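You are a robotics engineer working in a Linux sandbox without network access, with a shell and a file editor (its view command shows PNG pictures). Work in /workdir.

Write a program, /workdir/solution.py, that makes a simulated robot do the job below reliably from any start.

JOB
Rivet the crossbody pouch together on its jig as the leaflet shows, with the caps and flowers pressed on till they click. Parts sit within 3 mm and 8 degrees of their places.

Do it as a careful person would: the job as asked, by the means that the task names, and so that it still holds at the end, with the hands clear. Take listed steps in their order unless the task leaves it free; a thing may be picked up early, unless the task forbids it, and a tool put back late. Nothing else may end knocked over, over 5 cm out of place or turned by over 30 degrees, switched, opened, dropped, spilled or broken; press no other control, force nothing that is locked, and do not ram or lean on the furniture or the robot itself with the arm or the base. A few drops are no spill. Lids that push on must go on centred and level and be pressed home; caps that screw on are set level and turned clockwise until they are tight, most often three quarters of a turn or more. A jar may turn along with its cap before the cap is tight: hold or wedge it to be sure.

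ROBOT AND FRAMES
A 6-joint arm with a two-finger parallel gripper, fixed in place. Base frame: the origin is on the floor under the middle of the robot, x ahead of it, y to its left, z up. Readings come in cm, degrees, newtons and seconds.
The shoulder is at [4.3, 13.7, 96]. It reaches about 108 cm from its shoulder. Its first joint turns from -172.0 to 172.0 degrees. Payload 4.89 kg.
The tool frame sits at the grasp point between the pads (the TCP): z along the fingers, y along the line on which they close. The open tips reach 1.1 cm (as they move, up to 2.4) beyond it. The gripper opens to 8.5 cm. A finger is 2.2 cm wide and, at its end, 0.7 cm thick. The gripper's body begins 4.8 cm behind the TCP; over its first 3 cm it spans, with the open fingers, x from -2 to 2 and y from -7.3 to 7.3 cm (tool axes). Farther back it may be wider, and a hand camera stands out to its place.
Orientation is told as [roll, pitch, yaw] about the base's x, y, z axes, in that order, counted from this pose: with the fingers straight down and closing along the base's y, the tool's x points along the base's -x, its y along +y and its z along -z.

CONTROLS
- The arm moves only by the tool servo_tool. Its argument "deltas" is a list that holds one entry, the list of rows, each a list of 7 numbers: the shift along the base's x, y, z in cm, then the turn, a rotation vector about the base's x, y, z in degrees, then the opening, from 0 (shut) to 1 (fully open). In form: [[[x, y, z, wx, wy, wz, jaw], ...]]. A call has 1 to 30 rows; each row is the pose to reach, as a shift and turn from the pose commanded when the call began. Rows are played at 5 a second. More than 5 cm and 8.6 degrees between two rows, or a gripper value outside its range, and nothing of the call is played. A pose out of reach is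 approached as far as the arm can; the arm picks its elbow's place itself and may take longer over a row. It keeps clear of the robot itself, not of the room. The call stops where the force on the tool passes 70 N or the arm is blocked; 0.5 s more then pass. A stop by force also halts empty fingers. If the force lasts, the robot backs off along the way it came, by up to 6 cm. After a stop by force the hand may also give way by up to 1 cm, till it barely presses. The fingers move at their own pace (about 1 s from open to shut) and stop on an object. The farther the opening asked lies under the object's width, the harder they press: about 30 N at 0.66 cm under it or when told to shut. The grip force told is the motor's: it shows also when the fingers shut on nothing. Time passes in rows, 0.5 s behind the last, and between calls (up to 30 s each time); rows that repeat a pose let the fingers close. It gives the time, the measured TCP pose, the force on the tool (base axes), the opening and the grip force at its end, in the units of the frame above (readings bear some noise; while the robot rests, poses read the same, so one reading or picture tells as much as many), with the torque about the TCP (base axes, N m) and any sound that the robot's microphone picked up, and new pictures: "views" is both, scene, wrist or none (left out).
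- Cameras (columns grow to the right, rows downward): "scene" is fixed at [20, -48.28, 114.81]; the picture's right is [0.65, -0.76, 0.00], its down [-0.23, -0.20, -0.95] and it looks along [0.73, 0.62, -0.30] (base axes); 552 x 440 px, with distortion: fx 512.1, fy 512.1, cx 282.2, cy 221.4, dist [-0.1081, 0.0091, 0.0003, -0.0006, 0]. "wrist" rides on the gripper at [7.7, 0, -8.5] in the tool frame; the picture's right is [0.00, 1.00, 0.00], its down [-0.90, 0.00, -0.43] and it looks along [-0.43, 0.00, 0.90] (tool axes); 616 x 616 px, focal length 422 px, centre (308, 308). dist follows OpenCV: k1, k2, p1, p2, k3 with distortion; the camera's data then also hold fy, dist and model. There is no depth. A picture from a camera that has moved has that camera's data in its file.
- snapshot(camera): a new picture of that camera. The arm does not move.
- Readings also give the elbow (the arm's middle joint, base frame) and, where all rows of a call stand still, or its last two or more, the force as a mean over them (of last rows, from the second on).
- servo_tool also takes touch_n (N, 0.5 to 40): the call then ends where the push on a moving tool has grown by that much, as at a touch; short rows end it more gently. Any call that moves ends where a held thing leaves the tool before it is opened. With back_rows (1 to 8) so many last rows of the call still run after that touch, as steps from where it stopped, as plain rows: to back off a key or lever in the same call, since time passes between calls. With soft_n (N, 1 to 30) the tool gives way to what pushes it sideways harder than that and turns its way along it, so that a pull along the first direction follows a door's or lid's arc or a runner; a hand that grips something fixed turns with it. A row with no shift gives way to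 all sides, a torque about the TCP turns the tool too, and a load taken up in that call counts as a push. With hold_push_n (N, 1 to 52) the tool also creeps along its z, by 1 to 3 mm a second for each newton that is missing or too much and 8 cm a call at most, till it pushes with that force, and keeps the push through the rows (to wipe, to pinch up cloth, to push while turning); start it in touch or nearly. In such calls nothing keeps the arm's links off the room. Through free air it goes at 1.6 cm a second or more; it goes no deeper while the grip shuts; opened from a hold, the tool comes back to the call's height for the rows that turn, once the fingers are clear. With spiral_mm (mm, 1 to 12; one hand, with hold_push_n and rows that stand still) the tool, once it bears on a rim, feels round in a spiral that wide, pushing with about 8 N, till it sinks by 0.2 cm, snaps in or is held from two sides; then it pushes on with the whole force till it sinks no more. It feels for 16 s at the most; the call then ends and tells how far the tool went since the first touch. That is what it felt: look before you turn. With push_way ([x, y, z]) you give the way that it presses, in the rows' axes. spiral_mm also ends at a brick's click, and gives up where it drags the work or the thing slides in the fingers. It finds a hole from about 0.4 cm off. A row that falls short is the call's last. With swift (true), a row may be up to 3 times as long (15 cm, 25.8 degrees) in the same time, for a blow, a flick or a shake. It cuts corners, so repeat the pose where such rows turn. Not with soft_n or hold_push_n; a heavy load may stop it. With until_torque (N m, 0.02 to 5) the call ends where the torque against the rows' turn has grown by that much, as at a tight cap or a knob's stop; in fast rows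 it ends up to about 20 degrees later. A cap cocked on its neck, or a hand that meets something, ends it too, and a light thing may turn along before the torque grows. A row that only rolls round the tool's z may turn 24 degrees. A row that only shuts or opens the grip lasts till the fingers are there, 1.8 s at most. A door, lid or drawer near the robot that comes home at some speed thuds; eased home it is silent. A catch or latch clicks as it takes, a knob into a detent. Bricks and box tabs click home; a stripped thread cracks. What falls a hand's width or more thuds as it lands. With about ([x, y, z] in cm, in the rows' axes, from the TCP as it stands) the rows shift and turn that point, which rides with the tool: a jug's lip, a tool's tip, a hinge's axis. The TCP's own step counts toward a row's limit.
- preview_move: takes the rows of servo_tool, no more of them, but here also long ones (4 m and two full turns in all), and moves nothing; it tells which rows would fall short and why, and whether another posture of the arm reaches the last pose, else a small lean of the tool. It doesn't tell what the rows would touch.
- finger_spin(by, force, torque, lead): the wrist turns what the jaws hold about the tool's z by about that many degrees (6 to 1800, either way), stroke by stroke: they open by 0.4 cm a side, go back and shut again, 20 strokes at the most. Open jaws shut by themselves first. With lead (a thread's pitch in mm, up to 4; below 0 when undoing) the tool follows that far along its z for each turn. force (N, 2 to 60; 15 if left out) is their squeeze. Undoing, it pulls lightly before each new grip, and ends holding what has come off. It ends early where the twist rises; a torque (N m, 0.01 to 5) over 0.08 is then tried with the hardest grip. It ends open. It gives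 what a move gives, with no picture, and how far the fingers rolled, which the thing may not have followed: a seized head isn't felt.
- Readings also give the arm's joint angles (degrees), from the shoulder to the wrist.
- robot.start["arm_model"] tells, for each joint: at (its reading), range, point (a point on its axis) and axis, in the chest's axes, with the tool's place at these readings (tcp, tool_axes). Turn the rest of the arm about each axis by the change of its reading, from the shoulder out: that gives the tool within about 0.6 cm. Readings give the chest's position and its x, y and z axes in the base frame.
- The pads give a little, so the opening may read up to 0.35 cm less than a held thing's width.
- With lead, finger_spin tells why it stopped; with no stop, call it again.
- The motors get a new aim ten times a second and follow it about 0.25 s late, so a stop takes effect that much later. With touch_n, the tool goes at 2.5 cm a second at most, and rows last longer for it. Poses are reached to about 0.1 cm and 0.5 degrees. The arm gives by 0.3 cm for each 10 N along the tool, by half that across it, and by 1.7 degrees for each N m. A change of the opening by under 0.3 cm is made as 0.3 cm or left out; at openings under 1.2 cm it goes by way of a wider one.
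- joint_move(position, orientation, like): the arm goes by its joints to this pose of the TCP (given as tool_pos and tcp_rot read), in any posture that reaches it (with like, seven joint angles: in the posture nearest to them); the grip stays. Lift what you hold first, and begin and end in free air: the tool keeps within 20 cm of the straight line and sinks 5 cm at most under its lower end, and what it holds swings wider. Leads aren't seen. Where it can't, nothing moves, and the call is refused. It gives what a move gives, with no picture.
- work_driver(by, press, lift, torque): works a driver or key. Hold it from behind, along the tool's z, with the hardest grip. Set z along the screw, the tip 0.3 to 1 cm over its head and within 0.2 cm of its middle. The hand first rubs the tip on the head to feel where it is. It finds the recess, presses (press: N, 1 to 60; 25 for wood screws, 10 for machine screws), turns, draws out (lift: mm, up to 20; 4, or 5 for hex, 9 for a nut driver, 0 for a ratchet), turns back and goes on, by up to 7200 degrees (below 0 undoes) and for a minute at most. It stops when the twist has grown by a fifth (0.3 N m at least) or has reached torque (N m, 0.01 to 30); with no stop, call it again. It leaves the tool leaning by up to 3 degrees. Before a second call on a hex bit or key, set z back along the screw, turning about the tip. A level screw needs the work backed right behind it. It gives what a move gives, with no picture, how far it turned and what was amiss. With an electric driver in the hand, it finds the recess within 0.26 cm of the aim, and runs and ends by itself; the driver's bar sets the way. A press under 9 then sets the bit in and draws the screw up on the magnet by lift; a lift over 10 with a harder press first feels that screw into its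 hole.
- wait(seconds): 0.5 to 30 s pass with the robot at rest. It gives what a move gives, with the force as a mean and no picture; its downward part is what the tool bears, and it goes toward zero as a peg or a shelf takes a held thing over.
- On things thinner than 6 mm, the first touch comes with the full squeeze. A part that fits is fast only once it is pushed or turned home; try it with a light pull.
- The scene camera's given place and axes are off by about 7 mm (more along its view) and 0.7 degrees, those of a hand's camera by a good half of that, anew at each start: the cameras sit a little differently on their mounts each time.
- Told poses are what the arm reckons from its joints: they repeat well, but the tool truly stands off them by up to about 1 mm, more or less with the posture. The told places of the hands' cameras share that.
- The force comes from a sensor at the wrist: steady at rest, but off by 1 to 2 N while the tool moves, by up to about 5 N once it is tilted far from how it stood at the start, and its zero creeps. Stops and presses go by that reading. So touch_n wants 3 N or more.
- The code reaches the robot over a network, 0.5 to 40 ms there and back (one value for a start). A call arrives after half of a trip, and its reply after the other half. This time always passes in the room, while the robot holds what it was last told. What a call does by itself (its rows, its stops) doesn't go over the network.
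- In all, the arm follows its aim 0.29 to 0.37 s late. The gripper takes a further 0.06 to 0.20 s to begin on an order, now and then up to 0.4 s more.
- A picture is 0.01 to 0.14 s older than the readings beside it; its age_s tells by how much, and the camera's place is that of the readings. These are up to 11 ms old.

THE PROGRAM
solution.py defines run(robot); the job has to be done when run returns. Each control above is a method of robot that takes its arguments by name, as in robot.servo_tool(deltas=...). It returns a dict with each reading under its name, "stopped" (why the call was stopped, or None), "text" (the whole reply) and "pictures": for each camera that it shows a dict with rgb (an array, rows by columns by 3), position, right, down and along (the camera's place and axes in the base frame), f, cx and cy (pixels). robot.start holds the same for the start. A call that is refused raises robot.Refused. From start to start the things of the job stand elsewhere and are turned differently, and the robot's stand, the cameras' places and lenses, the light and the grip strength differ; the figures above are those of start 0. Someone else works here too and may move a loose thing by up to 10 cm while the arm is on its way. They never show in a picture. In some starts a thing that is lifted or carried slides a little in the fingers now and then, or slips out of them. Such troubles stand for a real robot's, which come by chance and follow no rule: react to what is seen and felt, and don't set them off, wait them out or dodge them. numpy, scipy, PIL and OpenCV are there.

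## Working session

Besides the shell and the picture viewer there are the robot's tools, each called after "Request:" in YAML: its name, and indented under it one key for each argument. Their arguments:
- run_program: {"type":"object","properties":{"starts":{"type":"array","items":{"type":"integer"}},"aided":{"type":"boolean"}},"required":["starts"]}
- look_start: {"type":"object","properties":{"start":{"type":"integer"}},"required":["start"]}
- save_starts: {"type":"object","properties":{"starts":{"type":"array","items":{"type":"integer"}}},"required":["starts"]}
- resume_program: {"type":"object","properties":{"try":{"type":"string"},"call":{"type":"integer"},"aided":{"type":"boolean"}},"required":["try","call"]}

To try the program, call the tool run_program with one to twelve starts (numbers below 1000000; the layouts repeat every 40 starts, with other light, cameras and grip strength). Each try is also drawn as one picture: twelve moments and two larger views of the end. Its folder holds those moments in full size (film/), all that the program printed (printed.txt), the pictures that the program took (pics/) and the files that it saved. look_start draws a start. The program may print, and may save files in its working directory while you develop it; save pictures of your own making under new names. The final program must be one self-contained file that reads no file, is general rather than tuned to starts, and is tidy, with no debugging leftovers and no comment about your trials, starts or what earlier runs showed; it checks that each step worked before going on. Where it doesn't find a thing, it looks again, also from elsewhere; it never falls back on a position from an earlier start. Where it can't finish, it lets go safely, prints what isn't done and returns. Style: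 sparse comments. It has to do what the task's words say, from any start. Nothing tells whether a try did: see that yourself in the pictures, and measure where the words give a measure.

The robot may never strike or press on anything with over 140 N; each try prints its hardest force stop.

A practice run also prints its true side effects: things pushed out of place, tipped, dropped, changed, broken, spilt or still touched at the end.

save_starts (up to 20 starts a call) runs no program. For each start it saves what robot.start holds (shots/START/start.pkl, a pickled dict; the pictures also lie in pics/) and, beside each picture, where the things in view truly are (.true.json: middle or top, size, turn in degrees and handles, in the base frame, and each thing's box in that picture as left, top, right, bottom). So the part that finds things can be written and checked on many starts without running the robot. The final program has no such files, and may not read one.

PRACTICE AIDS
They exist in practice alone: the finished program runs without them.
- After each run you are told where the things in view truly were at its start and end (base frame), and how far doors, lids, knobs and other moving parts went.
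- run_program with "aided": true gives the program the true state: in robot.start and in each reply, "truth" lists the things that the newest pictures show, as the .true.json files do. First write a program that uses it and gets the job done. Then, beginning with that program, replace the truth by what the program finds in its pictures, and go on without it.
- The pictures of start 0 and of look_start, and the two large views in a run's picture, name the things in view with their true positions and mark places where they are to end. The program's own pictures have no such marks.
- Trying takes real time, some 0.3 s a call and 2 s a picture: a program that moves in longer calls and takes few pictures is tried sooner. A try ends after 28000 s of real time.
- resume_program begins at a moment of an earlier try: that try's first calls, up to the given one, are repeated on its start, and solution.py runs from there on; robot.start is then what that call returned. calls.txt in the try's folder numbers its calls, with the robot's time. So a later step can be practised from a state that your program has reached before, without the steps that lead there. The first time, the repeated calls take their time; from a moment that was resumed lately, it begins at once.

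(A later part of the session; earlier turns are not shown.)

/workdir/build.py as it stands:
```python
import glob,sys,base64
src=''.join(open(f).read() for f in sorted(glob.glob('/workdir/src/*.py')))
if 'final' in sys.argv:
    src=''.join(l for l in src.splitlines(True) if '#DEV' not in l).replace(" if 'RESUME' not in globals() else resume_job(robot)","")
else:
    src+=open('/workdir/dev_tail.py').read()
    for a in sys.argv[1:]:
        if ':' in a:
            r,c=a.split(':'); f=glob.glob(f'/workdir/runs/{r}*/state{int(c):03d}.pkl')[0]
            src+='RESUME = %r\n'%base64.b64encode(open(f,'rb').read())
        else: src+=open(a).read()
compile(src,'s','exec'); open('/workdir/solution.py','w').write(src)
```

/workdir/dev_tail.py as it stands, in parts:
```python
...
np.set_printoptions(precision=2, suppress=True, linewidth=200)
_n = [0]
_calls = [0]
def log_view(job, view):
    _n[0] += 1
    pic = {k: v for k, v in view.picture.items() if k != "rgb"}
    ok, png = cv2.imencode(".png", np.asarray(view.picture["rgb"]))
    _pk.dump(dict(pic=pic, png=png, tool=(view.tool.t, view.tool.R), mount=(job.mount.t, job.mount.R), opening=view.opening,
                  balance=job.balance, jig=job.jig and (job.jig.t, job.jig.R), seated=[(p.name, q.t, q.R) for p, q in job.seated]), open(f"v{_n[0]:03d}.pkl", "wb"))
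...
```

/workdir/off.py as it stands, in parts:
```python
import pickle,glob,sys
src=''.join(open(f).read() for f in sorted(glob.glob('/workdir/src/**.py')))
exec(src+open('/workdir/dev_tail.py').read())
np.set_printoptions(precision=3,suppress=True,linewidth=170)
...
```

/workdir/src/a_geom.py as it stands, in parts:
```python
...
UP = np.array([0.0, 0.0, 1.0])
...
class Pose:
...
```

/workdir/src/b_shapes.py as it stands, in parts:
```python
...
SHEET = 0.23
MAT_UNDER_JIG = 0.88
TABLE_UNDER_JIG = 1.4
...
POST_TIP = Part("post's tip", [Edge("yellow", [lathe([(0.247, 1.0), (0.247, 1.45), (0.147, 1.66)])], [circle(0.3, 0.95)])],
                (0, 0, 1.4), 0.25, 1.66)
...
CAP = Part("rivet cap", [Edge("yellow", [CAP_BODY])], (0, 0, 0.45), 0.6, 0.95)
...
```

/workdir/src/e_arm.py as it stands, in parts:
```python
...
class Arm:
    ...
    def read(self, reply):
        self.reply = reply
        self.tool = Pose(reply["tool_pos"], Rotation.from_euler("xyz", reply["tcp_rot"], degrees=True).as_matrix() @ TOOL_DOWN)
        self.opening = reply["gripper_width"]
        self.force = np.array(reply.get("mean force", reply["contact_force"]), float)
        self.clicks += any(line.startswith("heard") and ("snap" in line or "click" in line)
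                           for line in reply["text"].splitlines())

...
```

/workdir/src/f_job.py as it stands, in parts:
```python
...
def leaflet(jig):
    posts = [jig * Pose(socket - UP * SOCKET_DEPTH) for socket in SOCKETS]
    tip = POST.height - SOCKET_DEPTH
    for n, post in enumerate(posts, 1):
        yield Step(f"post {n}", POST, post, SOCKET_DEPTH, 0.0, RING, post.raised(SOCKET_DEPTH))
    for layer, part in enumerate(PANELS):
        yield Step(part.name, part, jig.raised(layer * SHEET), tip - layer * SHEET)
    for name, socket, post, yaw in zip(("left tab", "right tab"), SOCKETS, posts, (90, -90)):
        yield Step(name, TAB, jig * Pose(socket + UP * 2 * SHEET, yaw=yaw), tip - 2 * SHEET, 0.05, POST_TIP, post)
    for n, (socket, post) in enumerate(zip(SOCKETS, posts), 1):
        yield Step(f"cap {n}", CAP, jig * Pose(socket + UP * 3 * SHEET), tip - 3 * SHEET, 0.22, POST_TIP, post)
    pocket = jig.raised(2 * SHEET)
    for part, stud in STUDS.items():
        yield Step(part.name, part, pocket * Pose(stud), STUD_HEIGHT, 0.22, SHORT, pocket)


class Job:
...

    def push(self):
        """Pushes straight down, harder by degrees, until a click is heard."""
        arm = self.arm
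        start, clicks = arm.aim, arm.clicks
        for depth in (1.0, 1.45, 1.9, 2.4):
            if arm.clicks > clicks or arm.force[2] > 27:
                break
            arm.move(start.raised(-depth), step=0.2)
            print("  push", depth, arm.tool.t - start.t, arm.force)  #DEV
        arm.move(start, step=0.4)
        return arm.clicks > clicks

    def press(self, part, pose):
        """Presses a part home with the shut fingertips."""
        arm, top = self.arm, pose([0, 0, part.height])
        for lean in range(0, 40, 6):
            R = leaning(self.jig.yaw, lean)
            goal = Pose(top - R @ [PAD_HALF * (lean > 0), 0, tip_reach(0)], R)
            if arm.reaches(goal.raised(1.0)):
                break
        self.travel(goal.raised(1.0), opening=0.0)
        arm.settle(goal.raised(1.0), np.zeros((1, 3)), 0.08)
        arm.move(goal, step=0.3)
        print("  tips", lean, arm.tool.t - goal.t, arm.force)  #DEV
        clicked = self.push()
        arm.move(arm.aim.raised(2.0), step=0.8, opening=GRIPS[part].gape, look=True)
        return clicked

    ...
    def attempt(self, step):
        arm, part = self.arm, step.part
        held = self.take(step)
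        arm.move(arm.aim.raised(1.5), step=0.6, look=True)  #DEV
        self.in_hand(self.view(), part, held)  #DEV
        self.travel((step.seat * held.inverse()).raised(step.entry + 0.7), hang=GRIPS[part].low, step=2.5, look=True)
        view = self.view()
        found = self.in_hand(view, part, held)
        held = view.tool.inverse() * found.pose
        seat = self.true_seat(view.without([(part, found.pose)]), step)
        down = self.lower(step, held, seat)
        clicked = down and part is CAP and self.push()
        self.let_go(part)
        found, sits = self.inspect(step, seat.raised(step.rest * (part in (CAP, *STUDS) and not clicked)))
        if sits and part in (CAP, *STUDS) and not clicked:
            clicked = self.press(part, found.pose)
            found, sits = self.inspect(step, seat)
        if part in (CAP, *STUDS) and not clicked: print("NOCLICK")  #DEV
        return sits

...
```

Request:
run_program:
  starts: [1,9,20]

```text
start 1: the program ran to its end; ended at 430 s after 218 calls; force stops 0; side effects: none; picture: runs/019_start1/film.png
truly, at the start (base frame, cm): rivet post middle [70.2, -10.7, 76.3], turned -90.0 degrees; rivet post middle [70.2, -14.9, 76.3], turned -90.0 degrees; rivet post middle [70.2, -19.1, 76.3], turned -90.0 degrees; rivet post middle [74.4, -10.7, 76.3], turned -90.0 degrees; back panel middle [77.9, 42.3, 76.2], turned -93.0 degrees; tall pocket middle [76.7, 28.3, 76.2], turned -93.0 degrees; short pocket middle [81.9, -30.0, 76.2], turned -90.0 degrees; strap tab middle [71.2, -26.1, 76.0], turned -90.0 degrees; strap tab middle [71.2, -33.1, 76.0], turned -90.0 degrees; rivet cap middle [78.6, -10.7, 76.0], turned -90.0 degrees; felt flower middle [86.5, -11.5, 76.1], turned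 -90.0 degrees; felt flower middle [86.5, -17.5, 76.1], turned -90.0 degrees; rivet tray middle [78.0, -22.5, 75.6], turned -90.0 degrees
truly, at the end (base frame, cm): back panel middle [84.0, 6.4, 77.1], turned -90.0 degrees; tall pocket middle [82.2, 6.4, 77.3], turned -90.0 degrees; short pocket middle [80.2, 6.5, 77.6], turned -90.0 degrees; strap tab middle [88.8, 13.0, 77.5], turned 91.0 degrees; strap tab middle [88.8, -0.1, 77.5], turned -92.0 degrees; rivet cap middle [88.8, 10.9, 77.7], turned -90.0 degrees; rivet cap middle [88.8, 2.1, 77.7], turned -90.0 degrees; rivet cap middle [84.8, 10.9, 77.7], turned -90.0 degrees; rivet cap middle [84.8, 2.1, 77.7], turned -90.0 degrees; rivet cap middle [75.3, 10.9, 77.7], turned -90.0 degrees; rivet cap middle [75.3, 2.1, 77.7], turned -91.0 degrees; felt flower middle [78.3, 8.1, 77.8], turned -90.0 degrees; felt flower middle [80.1, 4.6, 77.8], turned -90.0 degrees; rivet jig middle [84.0, 6.5, 76.1], turned -90.0 degrees; crossbody pouch leaflet middle [108.5, 6.5, 88.3], turned -90.0 degrees; panel tray middle [77.5, 35.3, 75.6], turned -93.0 degrees
truly, parts that move: sewing pedal turns from 0 (shut) to 11 (open) degrees: -0 at the start, -0 to -0 on the way, -0 at the end
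ivet cap 1.18 39.9 [-0.02 -0.01 -0.01] [0.95 0.85 0.02] lean 18 83.7
hand v75 rivet cap [ 82.76 -19.09  77.03] d [-0.04 -0.   -0.01] [-0.    0.16 -0.02] [0.85] [47]
hand v76 rivet cap [75.28  2.17 78.43] d [-0.03 -0.02 -0.01] [-0.    0.04 -0.01] [0.83] [47]
mark v76 post's tip [75.32  2.11 76.09] d [ 0.05 -0.07  0.  ] [ 0. -0. -0.] [1.] [15]
  probe [0. 0. 0.] [ 0.01 -0.03  0.84] [ 0.01 -0.03  0.24] [-0.   -0.06 -0.01] [0.6 0.7 2.5]
   ! 371.3 ['heard: snap'] [-1.5  0.8 18. ]
  push 1.0 [ 0.03 -0.04 -0.1 ] [-1.5  0.8 18. ]
after v77 rivet cap [75.46  2.11 77.09] d [0.14 0.   0.01] [ 0.52  0.5  -0.  ] [1.] [80]
== step 17 call 187 t 376.0
close v78 yellow flower [ 86.48 -17.45  75.51] d [-0.06  0.06  0.  ] [ 0.   -0.    0.59] [0.97] [189]
grip yellow flower 2.52 5.9 [-0.05  0.01  0.08] [0.43 0.62 0.97] lean 18 77.1
hand v79 yellow flower [ 86.57 -17.39  76.9 ] d [ 0.04 -0.   -0.01] [ 0.5   0.39 -0.78] [0.82] [142]
hand v80 yellow flower [80.07  4.63 78.29] d [ 0.04 -0.   -0.01] [ 0.41  0.99 -0.72] [0.74] [142]
mark v80 short pocket [75.42  6.51 76.86] d [ 0.12 -0.08  0.01] [ 0.    0.01 -0.15] [0.96 0.46 0.92] [379 409  12]
  probe [0. 0. 0.] [-0.02  0.04  0.69] [-0.02  0.03  0.24] [ 0.22 -0.22 -0.06] [1.  1.8 1.9]
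after v81 yellow flower [80.13  4.65 77.24] d [ 0.03  0.07 -0.08] [-0.16  0.61  0.54] [1.] [184]
  tips 0 [-0.02 -0.01  0.07] [0.  0.7 2.4]
   ! 400.9 ['heard: snap'] [-5.5  1.  18.7]
  push 1.0 [ 0.01 -0.01 -0.13] [-5.5  1.  18.7]
after v82 yellow flower [80.21  4.62 77.05] d [ 0.17  0.06 -0.05] [-0.89  5.06  0.92] [0.77] [188]
== step 18 call 203 t 403.7
close v83 pink flower [ 86.5  -11.44  75.51] d [-0.11  0.05  0.  ] [ 0.    0.   -0.18] [0.99] [188]
grip pink flower 2.48 5.0 [-0.   -0.02 -0.03] [-0.02  0.74  0.14] lean 18 79.3
hand v84 pink flower [ 86.5  -11.45  76.99] d [ 0.    0.01 -0.  ] [-0.05 -0.19  0.11] [0.51] [144]
hand v85 pink flower [78.19  8.17 78.34] d [-0.01  0.01 -0.01] [-0.11  0.61  0.07] [0.79] [141]
mark v85 short pocket [75.49  6.55 76.86] d [ 0.19 -0.04  0.  ] [ 0.01  0.01 -0.11] [0.96 0.42 0.86] [351 366  42]
  probe [0. 0. 0.] [0.03 0.01 0.71] [-0.01 -0.    0.33] [0.07 0.1  0.19] [0.2 0.6 2.5]
after v86 pink flower [78.34  8.12 77.28] d [-0.06 -0.01 -0.03] [-0.35  0.72  0.31] [0.98] [193]
  tips 0 [ 0.03 -0.03  0.03] [-0.5  0.5  0.8]
   ! 425.8 ['heard: snap'] [-4.4  1.  16. ]
  push 1.0 [ 0.01 -0.02 -0.16] [-4.4  1.  16. ]
after v87 pink flower [78.39  8.11 77.07] d [-0.   -0.02 -0.01] [-0.31  0.87  0.48] [0.94] [194]

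start 9: the program ran to its end; ended at 505 s after 266 calls; force stops 0; side effects: none; picture: runs/019_start9/film.png
truly, at the start (base frame, cm): rivet post middle [75.3, 11.6, 76.3], turned -93.0 degrees; rivet post middle [75.1, 7.4, 76.3], turned -93.0 degrees; rivet post middle [74.9, 3.2, 76.3], turned -93.0 degrees; rivet post middle [79.5, 11.4, 76.3], turned -93.0 degrees; rivet post middle [79.3, 7.2, 76.3], turned -93.0 degrees; rivet post middle [79.1, 3.0, 76.3], turned -93.0 degrees; back panel middle [82.0, 65.1, 76.2], turned -88.0 degrees; tall pocket middle [82.1, 51.1, 76.2], turned -88.0 degrees; short pocket middle [86.2, -8.2, 76.2], turned -93.0 degrees; strap tab middle [75.7, -3.9, 76.0], turned -93.0 degrees; strap tab middle [75.4, -10.8, 76.0], turned -93.0 degrees; rivet cap middle [83.7, 11.2, 76.0], turned -93.0 degrees; rivet cap middle [83.5, 7.0, 76.0], turned -93.0 degrees; rivet cap middle [83.3, 2.8, 76.0], turned -93.0 degrees; rivet cap middle [87.9, 11.0, 76.0], turned -93.0 degrees; rivet cap middle [87.7, 6.8, 76.0], turned -93.0 degrees
truly, at the end (base frame, cm): back panel middle [89.0, 26.5, 77.1], turned -90.0 degrees; tall pocket middle [87.0, 26.5, 77.3], turned -90.0 degrees; short pocket middle [85.1, 26.5, 77.6], turned -91.0 degrees; strap tab middle [93.7, 33.1, 77.5], turned 91.0 degrees; strap tab middle [93.8, 19.9, 77.5], turned -91.0 degrees; rivet cap middle [89.8, 30.9, 77.7], turned -115.0 degrees; rivet cap middle [93.8, 22.1, 77.7], turned -109.0 degrees; rivet cap middle [93.8, 30.9, 77.7], turned -95.0 degrees; rivet cap middle [80.3, 22.1, 77.7], turned -104.0 degrees; rivet cap middle [80.3, 30.9, 77.7], turned -112.0 degrees; rivet cap middle [89.8, 22.1, 77.7], turned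 -107.0 degrees; felt flower middle [83.2, 28.1, 77.8], turned -91.0 degrees; felt flower middle [84.9, 24.6, 77.8], turned -90.0 degrees; rivet jig middle [89.0, 26.5, 76.1], turned -90.0 degrees; crossbody pouch leaflet middle [113.5, 26.5, 88.3], turned -90.0 degrees; rivet tray middle [82.6, -0.5, 75.6], turned -93.0 degrees
p [80.37 22.1  76.16] d [0.07 0.04 0.  ] [-0. -0.  0.] [1.] [15]
  probe [0. 0. 0.] [-0.02 -0.01  0.89] [-0.04  0.    0.24] [0.01 0.04 0.01] [-0.8  0.   1.6]
  push 1.0 [ 0.12  0.   -0.25] [-2.6 -1.6 14.4]
  push 1.45 [ 0.11 -0.01 -0.29] [-2.5 -1.3 21. ]
  push 1.9 [ 0.1  -0.01 -0.3 ] [-4.2 -1.4 28.5]
after v83 rivet cap [80.33 22.1  77.36] d [-0.05 -0.   -0.01] [ 0.14 -0.18  0.  ] [1.] [84]
  tips 0 [-0.01 -0.03  0.04] [0.  0.5 2.1]
   ! 450.1 ['heard: snap'] [-2.5 -1.1 16.9]
  push 1.0 [ 0.11  0.01 -0.15] [-2.5 -1.1 16.9]
after v84 rivet cap [80.44 22.12 77.15] d [ 0.06  0.01 -0.  ] [ 0.61 -1.15 -0.  ] [0.96] [77]
== step 17 call 237 t 453.0
close v85 yellow flower [91.25  4.06 75.58] d [ 0.03 -0.11  0.  ] [ 0.    0.   -0.42] [0.99] [193]
grip yellow flower 2.51 4.8 [0.03 0.03 0.01] [-0.71 -1.53  0.72] lean 18 70.2
hand v86 yellow flower [91.29  4.12 77.07] d [0.07 0.01 0.  ] [ 0.46  0.54 -0.4 ] [0.76] [147]
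hand v87 yellow flower [85.09 24.58 78.37] d [ 0.09  0.01 -0.02] [ 0.37  1.11 -0.35] [0.72] [146]
mark v87 short pocket [80.23 26.44 76.92] d [-0.05 -0.04  0.01] [-0.    0.   -0.08] [0.78 0.78 0.5 ] [353 414   8]
  probe [0. 0. 0.] [-0.02 -0.02  0.69] [ 0.   -0.04  0.25] [-0.1   0.11  0.11] [-1.4 -1.4  2.7]
after v88 yellow flower [84.93 24.55 77.32] d [-0.    0.   -0.06] [-0.06  0.53  0.2 ] [1.] [194]
  tips 0 [0.03 0.02 0.12] [ 0.3 -0.5  2.7]
   ! 475.4 ['heard: snap'] [-2.8 -1.7 16.9]
  push 1.0 [ 0.03  0.02 -0.08] [-2.8 -1.7 16.9]
after v89 yellow flower [85.02 24.53 77.12] d [ 0.13 -0.01 -0.04] [-1.29  4.49  0.85] [0.77] [195]
== step 18 call 251 t 478.2
close v90 pink flower [91.57 10.07 75.58] d [ 0.07 -0.11  0.  ] [-0.    0.    0.04] [0.98] [193]
grip pink flower 2.51 4.8 [-0.03 -0.02 -0.  ] [-1.14 -1.22  1.01] lean 18 67.6
hand v91 pink flower [91.58 10.06 77.05] d [ 0.03 -0.   -0.  ] [ 0.22  0.05 -0.68] [0.48] [149]
hand v92 pink flower [83.24 28.14 78.35] d [ 0.02  0.01 -0.01] [ 0.29  0.73 -0.18] [0.86] [147]
mark v92 short pocket [80.33 26.47 76.92] d [ 0.05 -0.08 -0.  ] [ 0.01  0.01 -0.57] [0.95 0.46 0.8 ] [353 374  40]
  probe [0. 0. 0.] [-0.    0.02  0.72] [-0.02  0.01  0.27] [ 0.1   0.12 -0.16] [-0.5 -1.2  2.3]
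after v93 pink flower [83.2  28.09 77.34] d [-0.03  0.04 -0.02] [-0.29  0.93 -0.32] [0.99] [195]
  tips 0 [0.04 0.01 0.08] [-0.2 -0.5  2.4]
   ! 500.0 ['heard: snap'] [-2.1 -2.2 17.4]
  push 1.0 [ 0.04  0.01 -0.12] [-2.1 -2.2 17.4]
after v94 pink flower [83.22 28.09 77.15] d [-0.01  0.05  0.  ] [-0.57  0.7  -0.21] [0.95] [201]

start 20: the program ran to its end; ended at 523 s after 269 calls; force stops 0; side effects: none; picture: runs/019_start20/film.png
truly, at the start (base frame, cm): rivet post middle [78.7, 4.8, 76.3], turned -89.0 degrees; rivet post middle [78.8, 0.6, 76.3], turned -89.0 degrees; rivet post middle [78.8, -3.6, 76.3], turned -89.0 degrees; rivet post middle [82.9, 4.8, 76.3], turned -89.0 degrees; rivet post middle [83.0, 0.6, 76.3], turned -89.0 degrees; rivet post middle [83.0, -3.6, 76.3], turned -89.0 degrees; back panel middle [86.4, 59.4, 76.2], turned -86.0 degrees; tall pocket middle [87.0, 45.5, 76.2], turned -86.0 degrees; short pocket middle [90.7, -14.4, 76.2], turned -89.0 degrees; strap tab middle [79.9, -10.7, 76.0], turned -89.0 degrees; strap tab middle [80.0, -17.7, 76.0], turned -89.0 degrees; rivet cap middle [87.1, 4.9, 76.0], turned -89.0 degrees; rivet cap middle [87.2, 0.7, 76.0], turned -89.0 degrees; rivet cap middle [87.2, -3.5, 76.0], turned -89.0 degrees; rivet cap middle [91.3, 4.9, 76.0], turned -89.0 degrees; rivet cap middle [91.4, 0.7, 76.0], turned -89.0 degrees
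truly, at the end (base frame, cm): back panel middle [94.0, 21.4, 77.1], turned -90.0 degrees; tall pocket middle [92.1, 21.4, 77.3], turned -90.0 degrees; short pocket middle [90.1, 21.4, 77.6], turned -90.0 degrees; strap tab middle [98.8, 28.0, 77.5], turned 90.0 degrees; strap tab middle [98.9, 14.9, 77.5], turned -90.0 degrees; rivet cap middle [98.8, 17.1, 77.7], turned -87.0 degrees; rivet cap middle [98.8, 25.8, 77.7], turned -89.0 degrees; rivet cap middle [94.8, 25.9, 77.7], turned -87.0 degrees; rivet cap middle [85.3, 25.9, 77.7], turned -88.0 degrees; rivet cap middle [94.8, 17.1, 77.7], turned -85.0 degrees; rivet cap middle [85.3, 17.1, 77.7], turned -87.0 degrees; felt flower middle [88.2, 23.0, 77.8], turned -91.0 degrees; felt flower middle [90.0, 19.5, 77.8], turned -91.0 degrees; rivet jig middle [94.0, 21.5, 76.1], turned -90.0 degrees; crossbody pouch leaflet middle [118.5, 21.5, 88.3], turned -90.0 degrees; rivet tray middle [86.7, -7.0, 75.6], turned -89.0 degrees
] [79]
grip rivet cap 1.2 26.3 [ 0.02  0.03 -0.03] [-1.37  0.47  1.3 ] lean 18 69.3
hand v86 rivet cap [91.37 -3.5  76.99] d [-0.01 -0.03 -0.01] [-0.01  0.22 -0.01] [0.96] [50]
hand v87 rivet cap [85.3  17.06 78.46] d [-0.01 -0.04 -0.01] [ 0.    0.04 -0.01] [0.92] [51]
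mark v87 post's tip [85.33 17.07 76.11] d [ 0.04 -0.03  0.  ] [-0. -0.  0.] [1.] [16]
  probe [0. 0. 0.] [-0.01 -0.03  0.87] [-0.03 -0.03  0.25] [ 0.    0.04 -0.01] [-1.1  0.3  3.4]
   ! 459.8 ['heard: snap'] [-1.4  0.  14.9]
  push 1.0 [ 0.08 -0.01 -0.24] [-1.4  0.  14.9]
after v88 rivet cap [85.43 17.07 77.1 ] d [0.1  0.   0.01] [-0.12  0.23  0.  ] [0.93] [80]
== step 17 call 237 t 464.4
close v89 yellow flower [95.08 -1.84 75.53] d [0.04 0.03 0.  ] [-0.    0.    0.13] [0.97] [188]
grip yellow flower 2.48 5.7 [0.02 0.01 0.04] [-1.33  0.11  1.87] lean 18 59.9
hand v90 yellow flower [95.12 -1.84 76.96] d [ 0.03 -0.01 -0.01] [ 0.15  0.53 -0.08] [0.74] [143]
hand v91 yellow flower [89.99 19.58 78.25] d [ 0.04 -0.01 -0.02] [ 0.26  0.96 -0.07] [0.86] [143]
mark v91 short pocket [85.24 21.45 76.88] d [-0.06 -0.09  0.01] [ 0.   -0.   -0.27] [0.64 0.59 0.85] [380 411  13]
  probe [0. 0. 0.] [0.03 0.04 0.55] [0.02 0.04 0.25] [-0.12 -0.03 -0.06] [-2.   0.4  4.5]
after v92 yellow flower [89.98 19.57 77.26] d [ 0.06  0.05 -0.06] [-0.3   0.87 -0.55] [0.99] [191]
  tips 0 [ 0.03 -0.01  0.08] [0.3 0.  2.6]
   ! 490.6 ['heard: snap'] [-1.8 -0.8 17.2]
  push 1.0 [ 0.03 -0.02 -0.08] [-1.8 -0.8 17.2]
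after v93 yellow flower [89.99 19.56 77.06] d [ 0.12  0.04 -0.05] [-0.87  4.62 -0.02] [0.8] [189]
== step 18 call 252 t 493.4
close v94 pink flower [95.04  4.17 75.53] d [0.06 0.04 0.  ] [-0.   0.   0.2] [0.99] [187]
grip pink flower 2.53 4.6 [-0.06 -0.   -0.02] [-1.15  0.51  1.8 ] lean 18 60.0
hand v95 pink flower [95.04  4.15 77.05] d [-0.05 -0.01 -0.01] [-0.16 -0.09  0.65] [0.52] [145]
hand v96 pink flower [88.12 23.08 78.28] d [-0.06 -0.01 -0.02] [-0.24  0.32  0.42] [0.91] [145]
mark v96 short pocket [85.31 21.47 76.87] d [ 0.01 -0.05 -0.  ] [ 0.    0.   -0.21] [0.94 0.47 0.79] [350 367  43]
  probe [0. 0. 0.] [-0.05  0.02  0.7 ] [-0.03  0.03  0.24] [ 0.23  0.02 -0.03] [-1.4  0.6  3.4]
after v97 pink flower [88.16 23.   77.28] d [-0.05 -0.06 -0.04] [-0.53  0.7  -0.84] [0.98] [193]
  tips 0 [-0.01  0.02  0.08] [0.1 0.4 3.4]
   ! 519.0 ['heard: snap'] [-4.1 -0.1 17.3]
  push 1.0 [ 0.01  0.01 -0.09] [-4.1 -0.1 17.3]
after v98 pink flower [88.22 23.   77.09] d [ 0.02 -0.05 -0.01] [-0.88  0.99 -0.99] [0.97] [195]
```

```bash
cd /workdir; ls runs/019_start9/film; grep -h "DROPPED\|GONE\|MISSED\|NOPLAN\|NOCLICK\|note" runs/019*/printed.txt | cut -c1-250; for r in 1 9 20; do echo; grep "probe \[[^0]\|probe \[ \|probe \[0\.[0-9]" runs/019_start$r/printed.txt; grep -h "push\|after.*cap\|mark.*tip" runs/019_start9/printed.txt | head -$((r==9?26:0)); done
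```

```text
00_0s.png
01_28s.png
02_51s.png
03_81s.png
04_106s.png
05_132s.png
06_165s.png
07_208s.png
08_260s.png
09_341s.png
10_422s.png
11_505s.png
note v8 [('spo', 10.2, -36.6), ('pfl', 11.4, -18.0), ('rpo', -4.9, -25.6), ('rpo', -4.9, -21.4), ('rpo', -4.9, -17.2), ('sta', -3.9, -39.5), ('sta', -3.9, -32.6), ('rpo', -0.7, -25.6), ('rpo', -0.7, -21.4), ('rpo', -0.7, -17.2), ('rca', 3.5, -25.6), 
note v33 [('bpa', 10.0, 35.3), ('tpo', 6.5, 21.5)]
note v8 [('spo', 8.7, -35.9), ('pfl', 9.7, -17.4), ('rpo', -6.5, -21.0), ('rpo', -6.6, -16.8), ('rpo', -6.5, -25.2), ('sta', -5.4, -32.1), ('sta', -5.3, -39.1), ('rpo', -2.3, -20.9), ('rpo', -2.4, -16.7), ('rpo', -2.3, -25.1), ('rca', 1.9, -25.0), ('
DROPPED post 3 [ -6.68 -25.18   3.68]
note v18 [('pfl', 9.7, -17.4), ('rpo', -6.5, -25.2), ('sta', -5.4, -32.1), ('rpo', -2.4, -16.7), ('rpo', -2.3, -25.1), ('rpo', -2.3, -20.9), ('rca', 1.9, -25.0), ('rca', 1.9, -20.9), ('rca', 1.8, -16.7), ('rca', 6.0, -16.6), ('rca', 6.1, -25.0), ('rc
GONE rivet post
note v20 [('spo', 8.7, -35.9), ('pfl', 9.7, -17.4), ('sta', -5.4, -32.1), ('sta', -5.3, -39.1), ('rpo', -2.4, -16.7), ('rpo', -2.3, -25.1), ('rpo', -2.3, -20.9), ('rpo', -2.2, -28.1), ('rca', 1.8, -16.7), ('rca', 1.9, -25.0), ('rca', 1.9, -20.8), ('r
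note v37 [('bpa', 8.7, 38.5), ('tpo', 6.9, 24.3)]
DROPPED back panel [ 8.21 27.53  5.18]
note v40 [('bpa', 9.5, 34.1), ('tpo', 7.0, 24.3)]
note v8 [('spo', 9.1, -34.8), ('pfl', 11.1, -16.3), ('sta', -5.1, -37.1), ('sta', -4.8, -30.2), ('rpo', -5.5, -23.2), ('rpo', -5.3, -19.0), ('rpo', -5.1, -14.8), ('rpo', -1.3, -23.4), ('rpo', -1.1, -19.2), ('rpo', -1.0, -15.0), ('rca', 2.9, -23.6), (
GONE rivet post
note v30 [('spo', 9.1, -34.8), ('pfl', 11.2, -16.3), ('sta', -5.1, -37.2), ('sta', -4.8, -30.2), ('rpo', -5.4, -19.6), ('rca', 3.0, -23.6), ('rca', 3.1, -19.4), ('rca', 3.3, -15.2), ('rca', 7.1, -23.8), ('rca', 7.3, -19.6), ('rca', 7.5, -15.4), ('yfl
note v35 [('bpa', 9.4, 39.0), ('tpo', 7.2, 24.9)]


  probe [-0.11  0.    0.  ] [-0.02 -0.03  0.42] [0.   0.02 0.11] [-0.14 -0.06 -0.04] [-1.   0.   2.9]
mark v50 post's tip [93.77 30.89 76.16] d [-0.   -0.03  0.  ] [-0.  0.  0.] [1.] [6]
mark v54 post's tip [93.8  22.1  76.16] d [-0.   -0.02  0.  ] [0. 0. 0.] [1.] [8]
mark v58 post's tip [93.85 30.89 76.16] d [ 0.08 -0.03  0.  ] [ 0. -0. -0.] [1.] [14]
  push 1.0 [ 0.06  0.   -0.17] [-4.2 -2.3 13. ]
after v59 rivet cap [93.98 30.89 77.16] d [ 0.13 -0.    0.01] [ 0.01 -0.13  0.  ] [0.96] [82]
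mark v62 post's tip [93.8  22.03 76.16] d [-0.   -0.09 -0.  ] [-0. -0.  0.] [1.] [16]
  push 1.0 [ 0.03 -0.02 -0.18] [-0.8 -1.6 14. ]
  push 1.45 [ 0.03  0.01 -0.25] [-2.9 -2.1 20.4]
  push 1.9 [ 0.03  0.02 -0.27] [-4.4 -2.5 28.1]
after v63 rivet cap [93.87 22.02 77.37] d [ 0.07 -0.01  0.  ] [-0.11 -0.4   0.  ] [0.94] [84]
  push 1.0 [ 0.01  0.01 -0.13] [-0.7 -0.1 16.7]
after v64 rivet cap [93.96 22.04 77.15] d [0.15 0.01 0.  ] [ 0.91 -0.93 -0.  ] [0.92] [77]
mark v67 post's tip [89.82 30.89 76.16] d [ 0.05 -0.01  0.  ] [-0. -0. -0.] [1.] [15]
  push 1.0 [ 0.08  0.01 -0.2 ] [-1.6 -1.  14.5]
  push 1.45 [ 0.06 -0.02 -0.29] [-1.3 -0.6 20. ]
  push 1.9 [ 0.06 -0.02 -0.29] [-2.7 -1.4 26.7]
  push 2.4 [ 0.06 -0.01 -0.31] [-6.2 -1.1 34.1]
after v68 rivet cap [89.86 30.88 77.38] d [ 0.04 -0.02  0.01] [ 1.2  -1.03 -0.  ] [1.] [84]
  push 1.0 [ 0.08  0.01 -0.16] [-2.  -0.8 15. ]
after v69 rivet cap [89.93 30.9  77.16] d [0.11 0.01 0.01] [-0.07 -0.19  0.  ] [0.9] [77]
mark v72 post's tip [89.86 22.06 76.16] d [ 0.06 -0.04  0.  ] [-0. -0.  0.] [1.] [17]
  push 1.0 [ 0.08  0.01 -0.24] [-2.8 -2.1 14.6]
  push 1.45 [ 0.08  0.02 -0.27] [-3.5 -3.4 20.7]
  push 1.9 [ 0.07  0.02 -0.29] [-4.6 -3.5 27.9]
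after v73 rivet cap [89.91 22.06 77.37] d [0.04 0.   0.  ] [ 0.07 -0.44 -0.  ] [0.99] [84]
  push 1.0 [ 0.01  0.   -0.19] [-1.4 -0.8 16.2]
```

View /workdir/runs/019_start9/film.png

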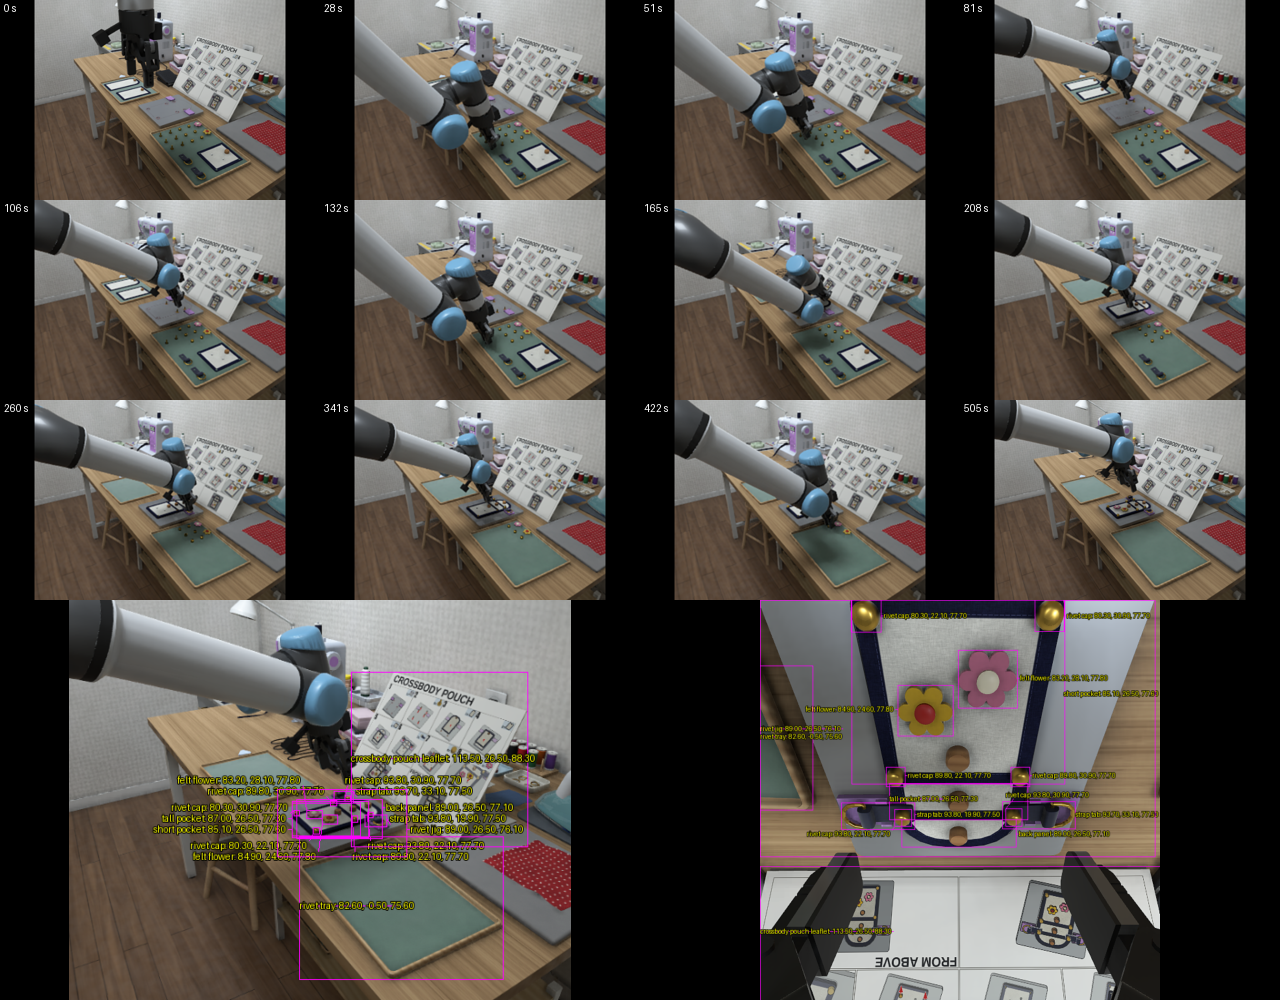

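```bash
cd /workdir && python3 - <<'E'
p='dev_tail.py'; s=open(p).read()
s=s.replace("_n = [0]\n","""_n = [0]
import builtins as _bi
def print(*a, **k):
    if _os.path.exists("/workdir/src") and "OFFLINE" in globals(): return _bi.print(*a, **k)
    with open("log.txt", "a") as f: _bi.print(*a, file=f)
    if str(a[0]).startswith(("Not done", "Done", "DROPPED", "GONE", "MISSED", "NO", "BAD", "SLID")): _bi.print(*a)
""")
open(p,'w').write(s)
p='off.py'; s=open(p).read()
s=s.replace("import pickle,glob,sys\n","import pickle,glob,sys\nOFFLINE=True\n")
open(p,'w').write(s)
p='src/f_job.py'; s=open(p).read()
s=s.replace('''jig * Pose(socket + UP * 3 * SHEET), tip - 3 * SHEET, 0.22, POST_TIP, post)''','''jig * Pose(socket + UP * CAP_SEAT), tip - CAP_SEAT, 0.15, POST_TIP, post)''')
s=s.replace('''        clicked = down and part is CAP and self.push()''','''        clicked = down and part is CAP and self.push(17)''')
s=s.replace("        clicked = self.push()\n","        clicked = self.push(27)\n")
s=s.replace("def push(self):","def push(self, limit):").replace("arm.force[2] > 27","arm.force[2] > limit")
s=s.replace("until a click is heard.","until a click is heard or the force passes limit.")
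open(p,'w').write(s)
p='src/b_shapes.py'; s=open(p).read()
s=s.replace("MAT_UNDER_JIG = 0.88","CAP_SEAT = 0.77\nMAT_UNDER_JIG = 0.88")
open(p,'w').write(s)
E
python3 build.py; grep -h "grip rivet cap\|hand.*cap" runs/019_start9/printed.txt | head -9
```

```text
grip rivet cap 1.19 24.3 [-0.04 -0.02  0.04] [-0.89 -0.91  0.04] lean 18 87.8
hand v57 rivet cap [83.24  2.82 76.99] d [-0.03  0.01 -0.01] [-0.    0.21  0.01] [0.9] [51]
hand v58 rivet cap [93.77 30.92 78.5 ] d [-0.03  0.01 -0.01] [0.   0.12 0.01] [0.81] [52]
grip rivet cap 1.19 25.2 [ 0.01  0.03 -0.01] [-1.03 -0.42  0.26] lean 18 86.8
hand v61 rivet cap [83.44  7.05 77.05] d [-0.03  0.01 -0.01] [0.01 0.24 0.01] [0.88] [51]
hand v62 rivet cap [93.76 22.1  78.52] d [-0.03  0.   -0.01] [ 0.    0.14 -0.01] [0.78] [50]
grip rivet cap 1.19 24.8 [-0.03  0.   -0.  ] [-0.8  -1.09  0.8 ] lean 18 85.3
hand v66 rivet cap [83.65 11.24 77.05] d [-0.    0.01 -0.01] [0.01 0.25 0.01] [0.85] [52]
hand v67 rivet cap [89.78 30.93 78.49] d [-0.02  0.02 -0.01] [0.01 0.14 0.03] [0.83] [52]
```

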